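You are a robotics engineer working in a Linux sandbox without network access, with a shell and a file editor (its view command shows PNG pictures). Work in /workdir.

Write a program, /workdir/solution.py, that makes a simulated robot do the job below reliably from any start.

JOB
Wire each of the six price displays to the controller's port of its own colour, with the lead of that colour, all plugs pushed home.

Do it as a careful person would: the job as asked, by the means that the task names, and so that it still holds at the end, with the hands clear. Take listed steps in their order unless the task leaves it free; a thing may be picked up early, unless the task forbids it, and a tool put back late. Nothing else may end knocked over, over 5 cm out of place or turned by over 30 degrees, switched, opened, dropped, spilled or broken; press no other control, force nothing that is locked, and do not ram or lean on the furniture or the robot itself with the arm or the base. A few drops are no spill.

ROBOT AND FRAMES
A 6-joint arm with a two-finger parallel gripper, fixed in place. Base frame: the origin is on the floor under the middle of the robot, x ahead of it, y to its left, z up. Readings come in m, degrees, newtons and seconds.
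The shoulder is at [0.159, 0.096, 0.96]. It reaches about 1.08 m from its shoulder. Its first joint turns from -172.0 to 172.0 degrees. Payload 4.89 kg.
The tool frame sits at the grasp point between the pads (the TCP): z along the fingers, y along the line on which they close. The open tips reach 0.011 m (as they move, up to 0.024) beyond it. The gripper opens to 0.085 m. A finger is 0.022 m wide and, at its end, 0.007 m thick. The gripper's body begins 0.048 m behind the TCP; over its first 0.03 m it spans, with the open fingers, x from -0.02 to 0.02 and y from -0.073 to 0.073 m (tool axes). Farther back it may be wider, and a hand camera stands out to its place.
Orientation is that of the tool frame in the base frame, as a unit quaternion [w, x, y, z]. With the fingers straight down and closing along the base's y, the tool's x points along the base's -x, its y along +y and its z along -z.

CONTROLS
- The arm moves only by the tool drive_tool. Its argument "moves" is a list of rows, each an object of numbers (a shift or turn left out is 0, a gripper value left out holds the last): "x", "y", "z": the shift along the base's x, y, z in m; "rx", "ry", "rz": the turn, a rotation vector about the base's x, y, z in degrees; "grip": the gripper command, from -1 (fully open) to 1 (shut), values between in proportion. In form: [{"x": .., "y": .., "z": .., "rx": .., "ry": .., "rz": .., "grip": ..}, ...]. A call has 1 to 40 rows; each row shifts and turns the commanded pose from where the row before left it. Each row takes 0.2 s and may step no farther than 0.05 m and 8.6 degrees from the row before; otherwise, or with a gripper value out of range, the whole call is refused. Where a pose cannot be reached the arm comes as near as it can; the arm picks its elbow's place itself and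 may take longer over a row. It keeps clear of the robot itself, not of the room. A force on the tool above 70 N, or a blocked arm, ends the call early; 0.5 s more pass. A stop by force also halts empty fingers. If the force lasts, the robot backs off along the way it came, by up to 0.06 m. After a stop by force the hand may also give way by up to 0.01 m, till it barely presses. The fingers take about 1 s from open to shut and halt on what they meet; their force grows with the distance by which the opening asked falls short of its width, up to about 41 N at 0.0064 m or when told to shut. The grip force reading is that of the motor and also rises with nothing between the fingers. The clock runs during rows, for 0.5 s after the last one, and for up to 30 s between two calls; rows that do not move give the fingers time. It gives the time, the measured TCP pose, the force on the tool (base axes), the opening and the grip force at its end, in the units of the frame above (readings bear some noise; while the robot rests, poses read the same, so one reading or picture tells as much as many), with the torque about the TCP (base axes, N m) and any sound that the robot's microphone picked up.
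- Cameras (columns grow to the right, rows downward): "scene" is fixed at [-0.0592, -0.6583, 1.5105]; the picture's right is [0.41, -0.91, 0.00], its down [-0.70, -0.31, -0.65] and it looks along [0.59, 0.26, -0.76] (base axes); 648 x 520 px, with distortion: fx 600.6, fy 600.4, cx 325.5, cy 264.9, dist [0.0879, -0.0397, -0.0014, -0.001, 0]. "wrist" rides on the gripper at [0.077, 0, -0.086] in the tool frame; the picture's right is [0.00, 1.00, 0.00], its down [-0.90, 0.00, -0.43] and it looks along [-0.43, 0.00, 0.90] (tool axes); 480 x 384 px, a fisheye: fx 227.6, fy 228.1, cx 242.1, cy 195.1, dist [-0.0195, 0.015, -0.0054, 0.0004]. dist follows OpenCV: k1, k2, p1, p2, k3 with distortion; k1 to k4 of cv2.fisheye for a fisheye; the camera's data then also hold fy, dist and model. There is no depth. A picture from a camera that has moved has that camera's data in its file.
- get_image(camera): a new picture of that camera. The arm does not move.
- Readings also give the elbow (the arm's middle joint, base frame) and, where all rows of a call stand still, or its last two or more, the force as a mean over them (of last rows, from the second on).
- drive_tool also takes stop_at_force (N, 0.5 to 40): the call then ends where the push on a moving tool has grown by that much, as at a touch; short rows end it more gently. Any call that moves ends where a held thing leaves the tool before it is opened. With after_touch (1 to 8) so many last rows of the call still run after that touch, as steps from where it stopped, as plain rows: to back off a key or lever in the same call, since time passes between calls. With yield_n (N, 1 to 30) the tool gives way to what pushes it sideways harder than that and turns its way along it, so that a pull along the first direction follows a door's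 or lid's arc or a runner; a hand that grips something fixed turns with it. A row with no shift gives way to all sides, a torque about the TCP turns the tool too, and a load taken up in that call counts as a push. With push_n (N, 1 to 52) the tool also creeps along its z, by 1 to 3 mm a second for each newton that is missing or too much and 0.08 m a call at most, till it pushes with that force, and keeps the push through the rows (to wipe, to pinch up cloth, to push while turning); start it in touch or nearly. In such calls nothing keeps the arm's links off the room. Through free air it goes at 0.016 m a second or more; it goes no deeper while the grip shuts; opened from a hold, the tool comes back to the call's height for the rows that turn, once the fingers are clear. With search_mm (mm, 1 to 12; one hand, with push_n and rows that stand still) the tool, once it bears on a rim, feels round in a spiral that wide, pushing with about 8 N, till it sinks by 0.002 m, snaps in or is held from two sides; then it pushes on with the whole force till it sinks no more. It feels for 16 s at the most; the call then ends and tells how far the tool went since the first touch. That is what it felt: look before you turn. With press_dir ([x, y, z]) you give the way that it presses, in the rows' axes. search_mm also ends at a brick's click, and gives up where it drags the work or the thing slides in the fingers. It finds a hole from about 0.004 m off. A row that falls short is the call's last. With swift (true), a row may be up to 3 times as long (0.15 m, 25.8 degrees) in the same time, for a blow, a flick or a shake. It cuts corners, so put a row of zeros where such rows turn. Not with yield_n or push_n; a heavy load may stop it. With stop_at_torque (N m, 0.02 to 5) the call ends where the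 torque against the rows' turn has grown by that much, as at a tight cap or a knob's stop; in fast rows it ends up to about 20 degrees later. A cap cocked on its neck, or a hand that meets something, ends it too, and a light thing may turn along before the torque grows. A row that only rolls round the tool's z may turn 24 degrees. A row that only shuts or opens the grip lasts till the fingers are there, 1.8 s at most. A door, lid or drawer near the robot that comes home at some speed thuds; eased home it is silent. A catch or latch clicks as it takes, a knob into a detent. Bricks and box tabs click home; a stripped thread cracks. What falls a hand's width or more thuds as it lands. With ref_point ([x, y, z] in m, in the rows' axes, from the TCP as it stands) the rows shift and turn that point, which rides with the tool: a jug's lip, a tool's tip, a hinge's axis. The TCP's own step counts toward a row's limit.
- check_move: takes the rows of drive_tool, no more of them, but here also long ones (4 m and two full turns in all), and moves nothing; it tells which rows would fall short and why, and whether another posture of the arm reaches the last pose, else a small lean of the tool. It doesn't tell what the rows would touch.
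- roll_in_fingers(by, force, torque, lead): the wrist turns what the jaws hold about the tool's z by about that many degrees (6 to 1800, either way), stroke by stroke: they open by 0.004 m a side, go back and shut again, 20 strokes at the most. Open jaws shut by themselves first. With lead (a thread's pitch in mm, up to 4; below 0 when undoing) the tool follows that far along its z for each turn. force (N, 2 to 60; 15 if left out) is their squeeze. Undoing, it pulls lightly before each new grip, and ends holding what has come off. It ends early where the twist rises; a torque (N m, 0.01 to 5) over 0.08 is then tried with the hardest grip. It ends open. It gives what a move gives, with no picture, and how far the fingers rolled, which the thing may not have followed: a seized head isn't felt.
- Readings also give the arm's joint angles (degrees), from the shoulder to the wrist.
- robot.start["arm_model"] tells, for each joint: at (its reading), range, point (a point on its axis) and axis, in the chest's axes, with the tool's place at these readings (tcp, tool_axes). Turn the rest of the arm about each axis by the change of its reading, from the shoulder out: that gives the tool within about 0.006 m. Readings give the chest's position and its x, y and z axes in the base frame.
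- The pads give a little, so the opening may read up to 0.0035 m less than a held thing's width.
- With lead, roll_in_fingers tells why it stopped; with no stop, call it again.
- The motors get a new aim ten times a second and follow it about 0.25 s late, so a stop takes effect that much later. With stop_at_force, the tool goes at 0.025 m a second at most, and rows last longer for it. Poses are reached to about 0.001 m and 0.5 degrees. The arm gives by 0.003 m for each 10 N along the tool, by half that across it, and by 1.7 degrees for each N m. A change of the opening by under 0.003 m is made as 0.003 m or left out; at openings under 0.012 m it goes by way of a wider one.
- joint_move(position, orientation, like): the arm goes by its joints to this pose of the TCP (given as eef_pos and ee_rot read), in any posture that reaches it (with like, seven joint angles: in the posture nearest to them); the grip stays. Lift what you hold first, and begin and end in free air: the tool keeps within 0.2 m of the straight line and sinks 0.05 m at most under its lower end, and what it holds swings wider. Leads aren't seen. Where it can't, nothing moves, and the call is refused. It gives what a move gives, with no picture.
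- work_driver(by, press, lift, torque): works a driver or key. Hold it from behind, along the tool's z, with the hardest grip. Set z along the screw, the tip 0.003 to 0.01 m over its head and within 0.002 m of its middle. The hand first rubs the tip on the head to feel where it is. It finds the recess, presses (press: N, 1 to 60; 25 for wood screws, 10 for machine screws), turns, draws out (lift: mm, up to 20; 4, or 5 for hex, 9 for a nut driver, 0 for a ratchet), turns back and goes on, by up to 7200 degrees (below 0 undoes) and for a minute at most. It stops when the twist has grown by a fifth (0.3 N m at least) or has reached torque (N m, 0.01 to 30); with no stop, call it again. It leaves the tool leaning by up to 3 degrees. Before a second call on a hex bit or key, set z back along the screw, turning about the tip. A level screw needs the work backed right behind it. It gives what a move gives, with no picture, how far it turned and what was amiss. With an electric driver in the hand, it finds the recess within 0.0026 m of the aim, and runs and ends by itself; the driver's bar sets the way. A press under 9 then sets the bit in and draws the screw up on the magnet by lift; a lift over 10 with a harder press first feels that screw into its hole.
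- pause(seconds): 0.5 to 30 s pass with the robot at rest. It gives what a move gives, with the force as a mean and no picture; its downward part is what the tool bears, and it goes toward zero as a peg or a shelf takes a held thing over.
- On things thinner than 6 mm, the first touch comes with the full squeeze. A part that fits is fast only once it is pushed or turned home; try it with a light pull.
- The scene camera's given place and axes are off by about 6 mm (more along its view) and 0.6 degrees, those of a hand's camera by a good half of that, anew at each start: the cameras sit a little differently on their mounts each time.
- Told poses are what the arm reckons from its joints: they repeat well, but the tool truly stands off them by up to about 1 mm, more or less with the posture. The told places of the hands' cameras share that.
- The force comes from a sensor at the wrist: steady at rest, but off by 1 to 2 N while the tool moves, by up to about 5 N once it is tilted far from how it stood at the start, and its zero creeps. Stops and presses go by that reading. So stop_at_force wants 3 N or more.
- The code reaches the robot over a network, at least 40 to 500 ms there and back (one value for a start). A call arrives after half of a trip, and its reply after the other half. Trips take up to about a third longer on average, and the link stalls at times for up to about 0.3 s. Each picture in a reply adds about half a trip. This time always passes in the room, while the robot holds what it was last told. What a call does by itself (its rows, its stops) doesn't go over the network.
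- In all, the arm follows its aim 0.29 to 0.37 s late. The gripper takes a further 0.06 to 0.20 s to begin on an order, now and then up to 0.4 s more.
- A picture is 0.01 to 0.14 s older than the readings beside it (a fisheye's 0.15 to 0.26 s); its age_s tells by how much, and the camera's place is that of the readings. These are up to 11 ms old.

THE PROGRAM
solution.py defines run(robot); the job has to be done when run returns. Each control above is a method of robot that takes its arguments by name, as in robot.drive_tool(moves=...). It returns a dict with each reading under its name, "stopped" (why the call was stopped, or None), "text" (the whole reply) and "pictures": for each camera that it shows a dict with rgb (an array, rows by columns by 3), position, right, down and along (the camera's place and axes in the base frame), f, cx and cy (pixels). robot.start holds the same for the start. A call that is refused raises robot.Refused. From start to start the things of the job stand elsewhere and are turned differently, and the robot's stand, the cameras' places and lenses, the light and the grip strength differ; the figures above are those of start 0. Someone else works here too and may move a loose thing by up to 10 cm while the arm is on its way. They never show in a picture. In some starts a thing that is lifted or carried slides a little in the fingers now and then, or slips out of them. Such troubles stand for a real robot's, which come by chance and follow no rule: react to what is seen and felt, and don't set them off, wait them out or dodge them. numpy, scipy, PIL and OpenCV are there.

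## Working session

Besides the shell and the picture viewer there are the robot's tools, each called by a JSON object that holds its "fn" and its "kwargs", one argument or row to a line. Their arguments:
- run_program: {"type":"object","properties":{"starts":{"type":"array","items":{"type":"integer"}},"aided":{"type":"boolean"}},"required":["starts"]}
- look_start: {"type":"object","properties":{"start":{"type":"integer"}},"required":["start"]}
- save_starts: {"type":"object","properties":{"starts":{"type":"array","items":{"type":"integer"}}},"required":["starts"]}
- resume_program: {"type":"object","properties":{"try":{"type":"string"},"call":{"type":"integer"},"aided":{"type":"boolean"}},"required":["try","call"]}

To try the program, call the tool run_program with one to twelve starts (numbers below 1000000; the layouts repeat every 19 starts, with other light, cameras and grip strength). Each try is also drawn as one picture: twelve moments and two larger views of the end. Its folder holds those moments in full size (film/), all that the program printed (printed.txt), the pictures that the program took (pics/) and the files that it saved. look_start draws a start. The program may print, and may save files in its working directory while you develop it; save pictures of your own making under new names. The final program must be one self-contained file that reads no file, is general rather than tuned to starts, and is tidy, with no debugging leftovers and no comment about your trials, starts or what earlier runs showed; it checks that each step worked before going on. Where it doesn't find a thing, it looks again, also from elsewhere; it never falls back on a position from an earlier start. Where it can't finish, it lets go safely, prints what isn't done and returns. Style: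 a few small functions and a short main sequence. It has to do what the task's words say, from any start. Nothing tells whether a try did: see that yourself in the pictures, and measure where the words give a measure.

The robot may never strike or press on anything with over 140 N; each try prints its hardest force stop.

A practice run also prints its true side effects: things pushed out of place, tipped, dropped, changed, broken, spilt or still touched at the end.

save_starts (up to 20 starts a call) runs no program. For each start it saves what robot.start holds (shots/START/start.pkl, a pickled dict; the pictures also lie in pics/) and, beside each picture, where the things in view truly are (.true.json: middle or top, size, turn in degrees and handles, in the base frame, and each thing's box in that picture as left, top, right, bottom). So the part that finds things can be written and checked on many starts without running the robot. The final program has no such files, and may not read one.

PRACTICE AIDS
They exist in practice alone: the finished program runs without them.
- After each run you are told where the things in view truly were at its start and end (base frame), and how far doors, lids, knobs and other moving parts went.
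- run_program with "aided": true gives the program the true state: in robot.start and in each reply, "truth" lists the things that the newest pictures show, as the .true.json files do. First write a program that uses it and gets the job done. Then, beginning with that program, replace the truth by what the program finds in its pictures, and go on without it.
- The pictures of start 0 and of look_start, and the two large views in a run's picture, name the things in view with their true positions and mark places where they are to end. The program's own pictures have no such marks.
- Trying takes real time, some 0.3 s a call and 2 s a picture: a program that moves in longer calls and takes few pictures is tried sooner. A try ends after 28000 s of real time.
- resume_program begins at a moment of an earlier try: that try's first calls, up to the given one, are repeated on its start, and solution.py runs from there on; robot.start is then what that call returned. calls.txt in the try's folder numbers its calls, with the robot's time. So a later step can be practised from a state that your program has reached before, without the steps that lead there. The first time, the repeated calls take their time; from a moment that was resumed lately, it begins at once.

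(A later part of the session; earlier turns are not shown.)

View /workdir/v/a.png

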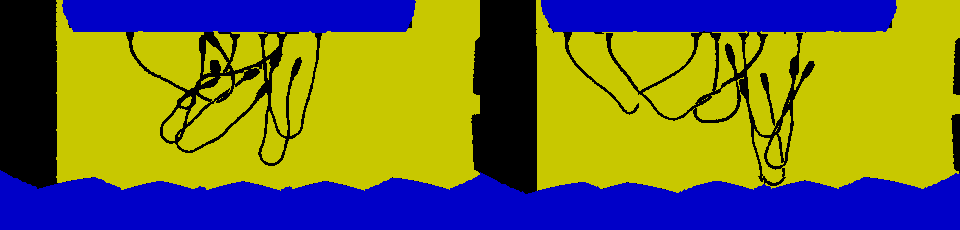

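{"fn": "run_program", "kwargs": {
  "starts": [0,2,3,9]
}}

```text
start 0: the program ran to its end; ended at 1030 s after 513 calls; force stops 0; side effects: none; picture: runs/013_start0/film.png
truly, at the start (base frame, m): red lead middle [0.707, -0.385, 0.744]; red flat plug middle [0.663, -0.496, 0.746], turned 148.0 degrees; red round plug middle [0.624, -0.474, 0.746], turned 148.0 degrees; orange lead middle [0.705, -0.457, 0.743]; orange flat plug middle [0.746, -0.57, 0.745], turned -172.0 degrees; orange round plug middle [0.703, -0.579, 0.746], turned -169.0 degrees; yellow lead middle [0.551, -0.41, 0.743]; yellow flat plug middle [0.504, -0.52, 0.745], turned 153.0 degrees; yellow round plug middle [0.469, -0.499, 0.746], turned 145.0 degrees; green lead middle [0.182, -0.381, 0.742]; green flat plug middle [0.264, -0.47, 0.745], turned -148.0 degrees; green round plug middle [0.227, -0.493, 0.746], turned -148.0 degrees; blue lead middle [0.618, -0.45, 0.743]; blue flat plug middle [0.651, -0.567, 0.745], turned -173.0 degrees; blue round plug middle [0.609, -0.57, 0.746], turned 179.0 degrees; purple lead middle [0.44, -0.437, 0.742]
truly, at the end (base frame, m): red lead middle [0.65, -0.521, 0.756]; red flat plug middle [0.479, -0.588, 0.768], turned 142.0 degrees; red round plug middle [0.812, -0.606, 0.776], turned 2.0 degrees; orange lead middle [0.634, -0.504, 0.756]; orange flat plug middle [0.532, -0.607, 0.776], turned 0.0 degrees; orange round plug middle [0.739, -0.606, 0.776], turned -1.0 degrees; yellow lead middle [0.615, -0.514, 0.761]; yellow flat plug middle [0.6, -0.607, 0.776], turned 0.0 degrees; yellow round plug middle [0.665, -0.607, 0.776], turned 0.0 degrees; green lead middle [0.418, -0.49, 0.76]; green flat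 plug middle [0.464, -0.607, 0.776], turned -180.0 degrees; green round plug middle [0.365, -0.607, 0.776], turned 180.0 degrees; blue lead middle [0.403, -0.474, 0.752]; blue flat plug middle [0.588, -0.451, 0.746], turned -116.0 degrees; blue round plug middle [0.291, -0.607, 0.776], turned -180.0 degrees; purple lead middle [0.351, -0.518, 0.758]
blue round plug: the fingers came down on something
blue round plug: the fingers don't hold it by its sides
orange flat plug: the fingers missed its cord
yellow round plug: the fingers came down on something
yellow flat plug: from close by it doesn't lie free

start 2: the program ran to its end; ended at 753 s after 379 calls; force stops 0; side effects: none; picture: runs/013_start2/film.png
truly, at the start (base frame, m): red lead middle [0.242, 0.758, 0.742]; red flat plug middle [0.36, 0.731, 0.745], turned -113.0 degrees; red round plug middle [0.343, 0.69, 0.746], turned -113.0 degrees; orange lead middle [0.369, 0.825, 0.742]; orange flat plug middle [0.476, 0.768, 0.745], turned -128.0 degrees; orange round plug middle [0.449, 0.734, 0.746], turned -128.0 degrees; yellow lead middle [0.298, 0.469, 0.742]; yellow flat plug middle [0.408, 0.519, 0.745], turned -76.0 degrees; yellow round plug middle [0.419, 0.476, 0.746], turned -76.0 degrees; green lead middle [0.33, 0.286, 0.743]; green flat plug middle [0.449, 0.277, 0.745], turned -105.0 degrees; green round plug middle [0.441, 0.233, 0.746], turned -106.0 degrees; blue lead middle [0.333, 0.596, 0.742]; blue flat plug middle [0.454, 0.609, 0.745], turned -95.0 degrees; blue round plug middle [0.45, 0.565, 0.746], turned -95.0 degrees; purple lead middle [0.327, 0.35, 0.743]
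truly, at the end (base frame, m): red lead middle [0.411, 0.727, 0.76]; red flat plug middle [0.505, 0.617, 0.777], turned -93.0 degrees; red round plug middle [0.507, 0.863, 0.776], turned -89.0 degrees; orange lead middle [0.421, 0.694, 0.76]; orange flat plug middle [0.505, 0.585, 0.777], turned -100.0 degrees; orange round plug middle [0.507, 0.789, 0.776], turned -90.0 degrees; yellow lead middle [0.394, 0.675, 0.763]; yellow flat plug middle [0.507, 0.65, 0.776], turned -90.0 degrees; yellow round plug middle [0.507, 0.715, 0.776], turned -90.0 degrees; green lead middle [0.309, 0.425, 0.744]; green flat plug middle [0.414, 0.512, 0.746], turned -28.0 degrees; green round plug middle [0.376, 0.323, 0.746], turned -139.0 degrees; blue lead middle [0.418, 0.393, 0.76]; blue flat plug middle [0.506, 0.48, 0.776], turned -90.0 degrees; blue round plug middle [0.507, 0.341, 0.776], turned -88.0 degrees; purple lead middle [0.415, 0.411, 0.762]
purple round plug: from close by it doesn't lie free
purple round plug: the fingers came down on something

start 3: the program ran to its end; ended at 766 s after 400 calls; force stops 0; side effects: none; picture: runs/013_start3/film.png
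truly, at the start (base frame, m): red lead middle [0.644, 0.249, 0.742]; red flat plug middle [0.759, 0.286, 0.745], turned -83.0 degrees; red round plug middle [0.765, 0.242, 0.746], turned -83.0 degrees; orange lead middle [0.597, 0.348, 0.742]; orange flat plug middle [0.71, 0.392, 0.745], turned -79.0 degrees; orange round plug middle [0.719, 0.349, 0.746], turned -79.0 degrees; yellow lead middle [0.592, 0.095, 0.742]; yellow flat plug middle [0.711, 0.116, 0.745], turned -90.0 degrees; yellow round plug middle [0.711, 0.072, 0.746], turned -90.0 degrees; green lead middle [0.583, -0.103, 0.743]; green flat plug middle [0.706, -0.108, 0.745], turned -106.0 degrees; green round plug middle [0.691, -0.156, 0.746], turned -99.0 degrees; blue lead middle [0.661, 0.188, 0.742]; blue flat plug middle [0.781, 0.202, 0.745], turned -93.0 degrees; blue round plug middle [0.778, 0.158, 0.746], turned -93.0 degrees; purple lead middle [0.577, -0.102, 0.744]
truly, at the end (base frame, m): red lead middle [0.726, 0.289, 0.761]; red flat plug middle [0.806, 0.167, 0.776], turned -90.0 degrees; red round plug middle [0.807, 0.413, 0.776], turned -90.0 degrees; orange lead middle [0.71, 0.244, 0.761]; orange flat plug middle [0.806, 0.133, 0.776], turned -90.0 degrees; orange round plug middle [0.807, 0.339, 0.776], turned 90.0 degrees; yellow lead middle [0.694, 0.229, 0.762]; yellow flat plug middle [0.806, 0.201, 0.776], turned -90.0 degrees; yellow round plug middle [0.807, 0.265, 0.776], turned -90.0 degrees; green lead middle [0.77, 0.014, 0.762]; green flat plug middle [0.807, 0.064, 0.776], turned -90.0 degrees; green round plug middle [0.804, -0.035, 0.776], turned -89.0 degrees; blue lead middle [0.757, 0.005, 0.763]; blue flat plug middle [0.806, 0.03, 0.776], turned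 -90.0 degrees; blue round plug middle [0.806, -0.108, 0.776], turned -93.0 degrees; purple lead middle [0.715, -0.04, 0.759]
green flat plug: the fingers missed its cord

start 9: the program ran to its end; ended at 1085 s after 607 calls; force stops 0; side effects: none; picture: runs/013_start9/film.png
truly, at the start (base frame, m): red lead middle [0.484, -0.306, 0.742]; red flat plug middle [0.525, -0.42, 0.745], turned -171.0 degrees; red round plug middle [0.482, -0.427, 0.746], turned -171.0 degrees; orange lead middle [0.574, -0.381, 0.742]; orange flat plug middle [0.615, -0.495, 0.745], turned -170.0 degrees; orange round plug middle [0.572, -0.503, 0.746], turned -170.0 degrees; yellow lead middle [0.304, -0.351, 0.742]; yellow flat plug middle [0.33, -0.469, 0.745], turned -178.0 degrees; yellow round plug middle [0.286, -0.471, 0.746], turned -178.0 degrees; green lead middle [0.061, -0.403, 0.742]; green flat plug middle [0.109, -0.514, 0.745], turned -167.0 degrees; green round plug middle [0.066, -0.524, 0.746], turned -167.0 degrees; blue lead middle [0.462, -0.372, 0.744]; blue flat plug middle [0.465, -0.496, 0.745], turned 149.0 degrees; blue round plug middle [0.427, -0.474, 0.746], turned 149.0 degrees; purple lead middle [0.231, -0.367, 0.742]
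truly, at the end (base frame, m): red lead middle [0.446, -0.322, 0.758]; red flat plug middle [0.506, -0.3, 0.745], turned 130.0 degrees; red round plug middle [0.481, -0.449, 0.746], turned 38.0 degrees; orange lead middle [0.497, -0.417, 0.753]; orange flat plug middle [0.333, -0.451, 0.745], turned -67.0 degrees; orange round plug middle [0.588, -0.556, 0.776], turned 3.0 degrees; yellow lead middle [0.481, -0.445, 0.758]; yellow flat plug middle [0.45, -0.557, 0.776], turned 180.0 degrees; yellow round plug middle [0.515, -0.557, 0.776], turned 180.0 degrees; green lead middle [0.261, -0.442, 0.753]; green flat plug middle [0.314, -0.556, 0.776], turned -180.0 degrees; green round plug middle [0.215, -0.557, 0.775], turned 180.0 degrees; blue lead middle [0.191, -0.448, 0.758]; blue flat plug middle [0.28, -0.557, 0.776], turned -180.0 degrees; blue round plug middle [0.141, -0.557, 0.776], turned 180.0 degrees; purple lead middle [0.204, -0.466, 0.758]
red round plug: the fingers don't hold it by its sides
red round plug: the fingers don't hold it by its sides
red round plug: the fingers don't hold it by its sides
red round plug: the fingers don't hold it by its sides
red round plug: the fingers don't hold it by its sides
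red round plug: the fingers don't hold it by its sides
red round plug: the fingers don't hold it by its sides
Not plugged in: red round plug
```

```bash
cd /workdir; cat > dev/brief.py <<'E'
import sys,re,glob
for d in sys.argv[1:]:
    d=glob.glob(f'runs/*{d.split("_")[0]}_start{d.split("_")[1]}')[0]; out=''
    for l in open(d+'/log.txt'):
        n=l.split('|')[0]
        if 'next_plug ->' in l:
            m=re.search(r'<(\w\w) \[(.*?), (.*?), .*?\] \[(.*?),.* m(.*)>',l)
            out+=f"\n{n} {m[1]}({float(m[2]):.0f},{float(m[3]):.0f},{float(m[4]):.0f}) m{m[5][1:]}" if m else '\n'+l.strip()
        elif 'plan_tow ->' in l:
            v=[float(x) for x in re.findall(r'-?\d+\.\d+',l.split('->')[1])]; out+=f" TOW({v[0]:.0f},{v[1]:.0f})>({v[6]:.0f},{v[7]:.0f})"
        elif 'TROUBLE' in l and not('plug_in' in l and 'TROUBLE' in last): out+=' !'+l.split('TROUBLE')[1].strip()[:34]
        elif 'crowding' in l and 'V' not in l: pass
        elif ' drive ' in l:
            k=l.split()[2]; o=re.search(r'open (\S+)\s*(.*)',l); snd=[w for w in('snap','pop','thud','click','crack') if w in o[2]]
            if k in('search','push'): out+=' '+k[0].upper()
            elif o[2].strip() and not snd: out+=f" stop@{n}"+re.search(r'F (\(.*?\))',l)[1]
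            elif not snd: out+=f" g{o[1]}"
            out+=''.join(f' {w.upper()}@{n}' if w!='snap' else '+' for w in snd)
        elif 'see_held ->' in l:
            v=[float(x) for x in re.findall(r'-?\d+\.\d+',l.split('->')[1])]; out+=f" h({v[0]:.0f},{v[1]:.1f},{v[4]:.0f})"
        elif 'seat_error' in l: out+=' '+l.split('->')[1].strip()
        last=l
    print('==',d,out)
E
python3 dev/brief.py 013_0 013_2 013_9; python3 dev/lg.py 18 013_0
```

```text
== runs/013_start0 
29 pf(-58,-72,-20) m.05 g15.8 h(0,-0.7,-5) S+
51 pr(-78,-115,-30) m.04 g11.2 h(2,-0.5,-5) S+
73 rf(-124,149,-33) m.06 g15.8 h(1,-0.6,-6) S+
95 rr(-146,103,-40) m.03 g11.2 h(2,-0.8,-5) S+
117 bf(-53,136,7) m.04 g15.8 h(2,-0.8,-5) S+
139 br(-37,80,53) m.03 TOW(-159,64)>(-159,-170) stop@143(0.3 -1.4 0.7) g2.6 stop@146(1.7 0.8 0.5) POP@149
156 br(-143,-225,-146) m.04 stop@161(0.2 0.5 1.4) !the fingers came down on something
171 br(-143,-228,-147) m.04 TOW(-104,-150)>(-268,-90) g1.7
189 br(-146,-227,-116) m.05 stop@194(0.1 -0.5 2) g11.2 h(0,-0.3,-5) S P P P P P !the fingers don't hold it by its s
218 br(-35,-231,-45) m.03 TOW(-62,-202)>(-118,-202) stop@222(0.2 -0.3 0.7) g1.7
236 br(-79,-197,5) m.03 g11.6 h(2,-0.8,-5) S P P P P+
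262 or(-29,227,16) m.17 g11.6 h(1,-0.1,-5) S+
284 of(-15,253,18) m.11 TOW(-120,200)>(-245,272) stop@288(0.5 0.3 1.4) g0 !the fingers missed its cord
299 of(-18,251,21) m.09 TOW(-121,200)>(-257,249) stop@303(0.4 -0.5 1.9) g2 stop@306(2.9 -0.8 0.8)
316 of(-20,248,26) m.07 TOW(-127,201)>(-252,273) stop@320(0.5 -0.6 2) g2.3 stop@323(3.8 -0.2 1)
333 of(-25,255,41) m.06 TOW(-83,200)>(-261,265) g1.7
351 of(-174,223,-27) m.07 g15.8 h(1,-0.7,-5) S+
373 yr(-119,-84,71) m.16 stop@378(0.2 -0.1 1.7) !the fingers came down on something
388 yf(-139,-95,99) m.16 !from close by it doesn't lie free
401 yf(-140,-95,100) m.15 TOW(-131,-184)>(-282,-97) stop@405(0.1 -0.6 1.1) g2
419 yf(-185,-94,-2) m.15 g15.8 h(1,-0.8,-6) S+
441 yr(-123,-104,-86) m.07 g11.2 h(-0,-0.6,-5) S+
463 gf(-152,-257,33) m.03 g15.8 h(3,-0.5,-5) S+
485 gr(-117,-281,-57) m.04 g11.6 h(1,-0.7,-5) S+
== runs/013_start2 
29 bf(-66,43,-4) m.04 g15.9 h(2,0.2,-4) S+
51 br(-63,-7,25) m.04 g11.5 h(1,-0.0,-5) S+
73 rf(-162,166,-23) m.04 g15.9 h(2,0.2,-5) S+
95 rr(-117,113,97) m.04 g11.5 h(1,-0.2,-5) S+
117 of(-44,203,-38) m.04 g15.9 h(1,0.3,-5) S+
139 or(-24,115,34) m.08 TOW(-63,93)>(-238,93) g3.3 stop@146(0 0.6 -0.2)
156 or(-85,99,33) m.03 g11.1 h(1,-0.0,-5) S+
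178 yf(-113,-48,16) m.04 g15.9 h(1,0.3,-5) S+
200 yr(-98,-87,-40) m.04 g11.5 h(1,0.2,-5) S+
222 gf(-71,-288,-14) m.04 g15.9 h(2,0.3,-5) S+
244 gr(-82,-327,-42) m.06 g11.5 h(2,0.0,-5) S+
266 pr(-83,-195,-51) m.21 !from close by it doesn't lie free
279 pr(-83,-195,-50) m.21 TOW(-188,-142)>(-291,-319) g3 stop@286(2.1 1.1 0.5) POP@289
296 pr(-98,-181,88) m.09 stop@301(-0.5 0.5 1.5) !the fingers came down on something
311 pr(-98,-179,85) m.04 TOW(-102,-219)>(-277,-219) g3 POP@318
329 pf(-132,-162,-6) m.04 g15.9 h(2,0.2,-7) S+
351 pr(-213,-201,-50) m.04 g11.1 h(1,-0.1,-6) S+
== runs/013_start9 
29 yf(-102,-35,2) m.04 g16 h(1,0.0,-5) S+
51 yr(-97,-78,-37) m.04 g11.5 h(2,-0.1,-5) S+
73 gf(-55,-256,12) m.05 g16 h(2,-0.3,-5) S+
95 gr(-48,-290,-42) m.12 g11.5 h(1,-0.3,-5) S+
117 pf(-82,-131,-8) m.04 g16 h(2,-0.3,-7) S+
139 pr(-84,-178,-19) m.04 g11.5 h(2,-0.1,-5) S+
161 br(-96,63,-31) m.03 g11.5 h(2,0.1,-4) S+
183 bf(-101,44,41) m.04 g16 h(2,-0.1,-5) S+
205 of(-76,250,9) m.05 g16 h(2,-0.1,-5) S+
227 or(-65,193,12) m.06 g11.2 h(2,-0.2,-5) S+
249 rf(-151,157,16) m.08 TOW(-224,142)>(-318,176) g2.5
267 rf(-244,163,-18) m.14 g16 h(1,-0.0,-5) S+
289 rr(-156,5,-149) m.02 TOW(-126,23)>(-254,0) g2 POP@296
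306 rr(-31,72,20) m.21 TOW(-67,55)>(-287,55) g2 stop@313(0.1 -0.2 -0.6) POP@315
323 rr(-144,123,58) m.05 TOW(-228,51)>(-76,-36) g1.5
341 rr(-91,20,102) m.27 g16 !the fingers don't hold it by its s
357 rr(-91,20,100) m.24 TOW(-82,-19)>(-269,14) g2
375 rr(-222,-9,-17) m.28 g16 !the fingers don't hold it by its s
391 rr(-222,-9,-19) m.28 TOW(-255,3)>(-294,-4) g2.7
409 rr(-260,-28,-40) m.26 g16 !the fingers don't hold it by its s
425 rr(-261,-28,-40) m.24 TOW(-291,-2)>(-246,-124) stop@429(-1.2 -1.3 0.2) g2.7
443 rr(-243,-83,96) m.03 g10.7 !the fingers don't hold it by its s
459 rr(-243,-82,95) m.03 TOW(-241,-117)>(-251,-172) g2.5
477 rr(-234,-132,75) m.03 g11.2 !the fingers don't hold it by its s
497 rr(-162,285,-1) m.27 TOW(-211,291)>(-246,249) g1.5
515 rr(-208,277,27) m.26 g16 !the fingers don't hold it by its s
531 rr(-209,278,27) m.25 TOW(-241,263)>(-288,235) g2
549 rr(-263,252,28) m.43 TOW(-294,237)>(-240,172) g2
567 rr(-251,204,112) m.31 TOW(-232,164)>(-277,110) g2
585 rr(-267,140,132) m.20 g16 !the fingers don't hold it by its s
```

View /workdir/v/a.png

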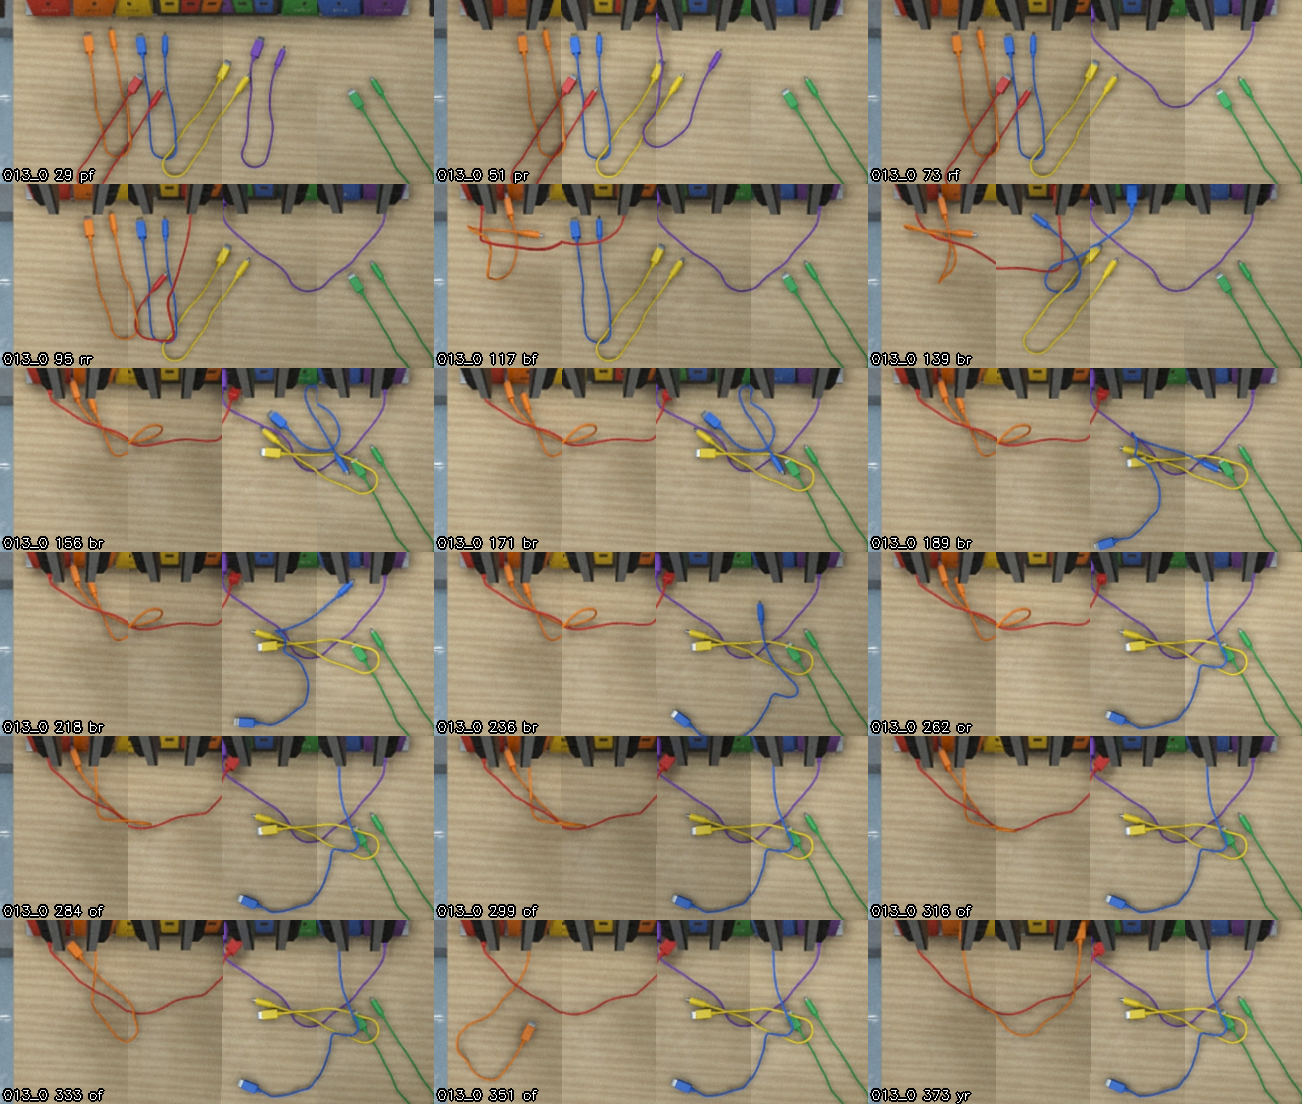

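```bash
cd /workdir; awk -F'|' '$1>=139 && $1<=151' runs/013_start0/log.txt | cut -c1-190; sed -n 139,152p runs/013_start0/calls.txt | tr '\n' ';'; echo; awk -F'|' '($1>=279 && $1<=291)||($1>=311&&$1<=321)' runs/013_start2/log.txt | cut -c1-190; awk -F'|' '$1>=289 && $1<=318' runs/013_start9/log.txt | cut -c1-190;  python3 dev/t3.py 013_0:139 013_2:279 013_2:296 013_2:311 013_9:289 013_9:306 >/dev/null
```

```text
139|279 survey -> 
139|279 next_plug -> <br [-36.6, 80.3, -30.0] [52.8, 0.0, 0.0] m0.03>
139|279 crowding -> (0 0)
139|279 plan_tow -> (([-159.2, 64.5, -10.6] [46.7, 5.0, 0.0]) ([-159.2, -170.5, -10.6] [-114.4, 5.0, 0.0]) [-75.9, 11.3])
143|288    drive  [-159.2, 63.8, -9.9] (46.6 5 0) F (0.3 -1.4 0.7) open 16.8  : the force on the tool changed by
144|290    drive  [-159.1, 63.8, -9.9] (46.6 5.1 -0.1) F (0.8 -1.7 0.4) open 2.6  
146|299    drive  [-158.0, -83.1, 9.6] (-73 4.8 0.2) F (1.7 0.8 0.5) open 2.6  8: the force on the tool changed b
148|302 tow -> None
149|305    drive  [-119.8, -261.1, 169.7] (-0.3 0.2 0.1) F (0.6 -0.4 0.6) open 13.5 pop, pop 
139 279.4 s get_image;140 282.1 s drive_tool;141 284.7 s drive_tool;142 286.1 s drive_tool;143 288.4 s drive_tool;144 289.9 s drive_tool;145 291.8 s drive_tool;146 299.0 s drive_tool;147 300.7 s drive_tool;148 302.3 s drive_tool;149 305.4 s drive_tool;150 305.8 s get_image;151 308.1 s drive_tool;152 308.4 s get_image;
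279|568 survey -> 
279|568 next_plug -> <pr [-83.0, -195.1, -30.0] [-50.5, 0.0, 0.0] m0.21>
279|568 plan_tow -> (([-188.4, -141.6, -10.6] [-2.5, 5.0, 0.0]) ([-290.9, -319.2, -10.6] [38.9, 5.0, 0.0]) [-193.2, -242.0])
284|580    drive  [-188.4, -142.2, -10.3] (-2.6 4.9 0.3) F (-0.9 0.3 0.2) open 3  
286|583    drive  [-195.7, -157.9, 9.3] (2.1 5.4 0.4) F (2.1 1.1 0.5) open 3  : the force on the tool changed by
288|586 tow -> None
289|588    drive  [-123.7, -260.2, 170.6] (0.5 -0.6 0.1) F (-0.7 0.2 -0.4) open 13.7 pop 
311|620 survey -> 
311|620 next_plug -> <pr [-97.8, -179.4, -30.0] [85.3, 0.0, 0.0] m0.04>
311|620 plan_tow -> (([-101.7, -219.2, -10.6] [83.8, 5.0, 0.0]) ([-276.7, -219.2, -10.6] [1.6, 5.0, 0.0]) [-238.5, -216.1])
316|632    drive  [-101.9, -219.5, -10.2] (83.8 5.1 0.2) F (-1.1 0.6 3.6) open 3  
318|640    drive  [-250.0, -219.2, 8.9] (1.4 5.2 -0.3) F (-1.1 0.1 0.2) open 3 pop 
321|646 tow -> None
289|544 survey -> 
289|544 next_plug -> <rr [-156.4, 4.6, -30.0] [-149.4, 0.0, 0.0] m1.02>
289|544 crowding -> (0 59.7)
289|544 plan_tow -> (([-125.5, 22.9, -10.6] [30.1, 5.0, 0.0]) ([-253.5, 0.3, -10.6] [185.0, 5.0, 0.0]) [-213.9, 4.7])
294|554    drive  [-125.2, 23.0, -10.8] (30.2 5 -0) F (-0.9 -0.1 -0.2) open 2  
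296|557    drive  [-130.5, 21.9, 10.1] (39.7 5 -0.2) F (-1.2 -0.1 -1.1) open 2 pop : the force on the tool changed by
298|560 tow -> None
306|569 survey -> 
306|569 next_plug -> <rr [-31.4, 72.1, -30.0] [20.1, 0.0, 0.0] m0.21>
306|569 crowding -> (0.0146 116)
306|569 plan_tow -> (([-67.4, 55.2, -10.6] [29.6, 5.0, 0.0]) ([-287.4, 55.2, -10.6] [0.2, 5.0, 0.0]) [-247.7, 56.3])
311|580    drive  [-67.1, 54.8, -10.5] (29.7 5.1 0.3) F (-0.4 -0.4 -0.2) open 2  
313|587    drive  [-175.6, 55.4, 9.2] (12.4 5.2 0.1) F (0.1 -0.2 -0.6) open 2  : the force on the tool changed by
315|590    drive  [-183.6, 55.6, 69.9] (12 5 0) F (-0.7 -0.6 -0.2) open 14 pop 
315|590 tow -> None
```

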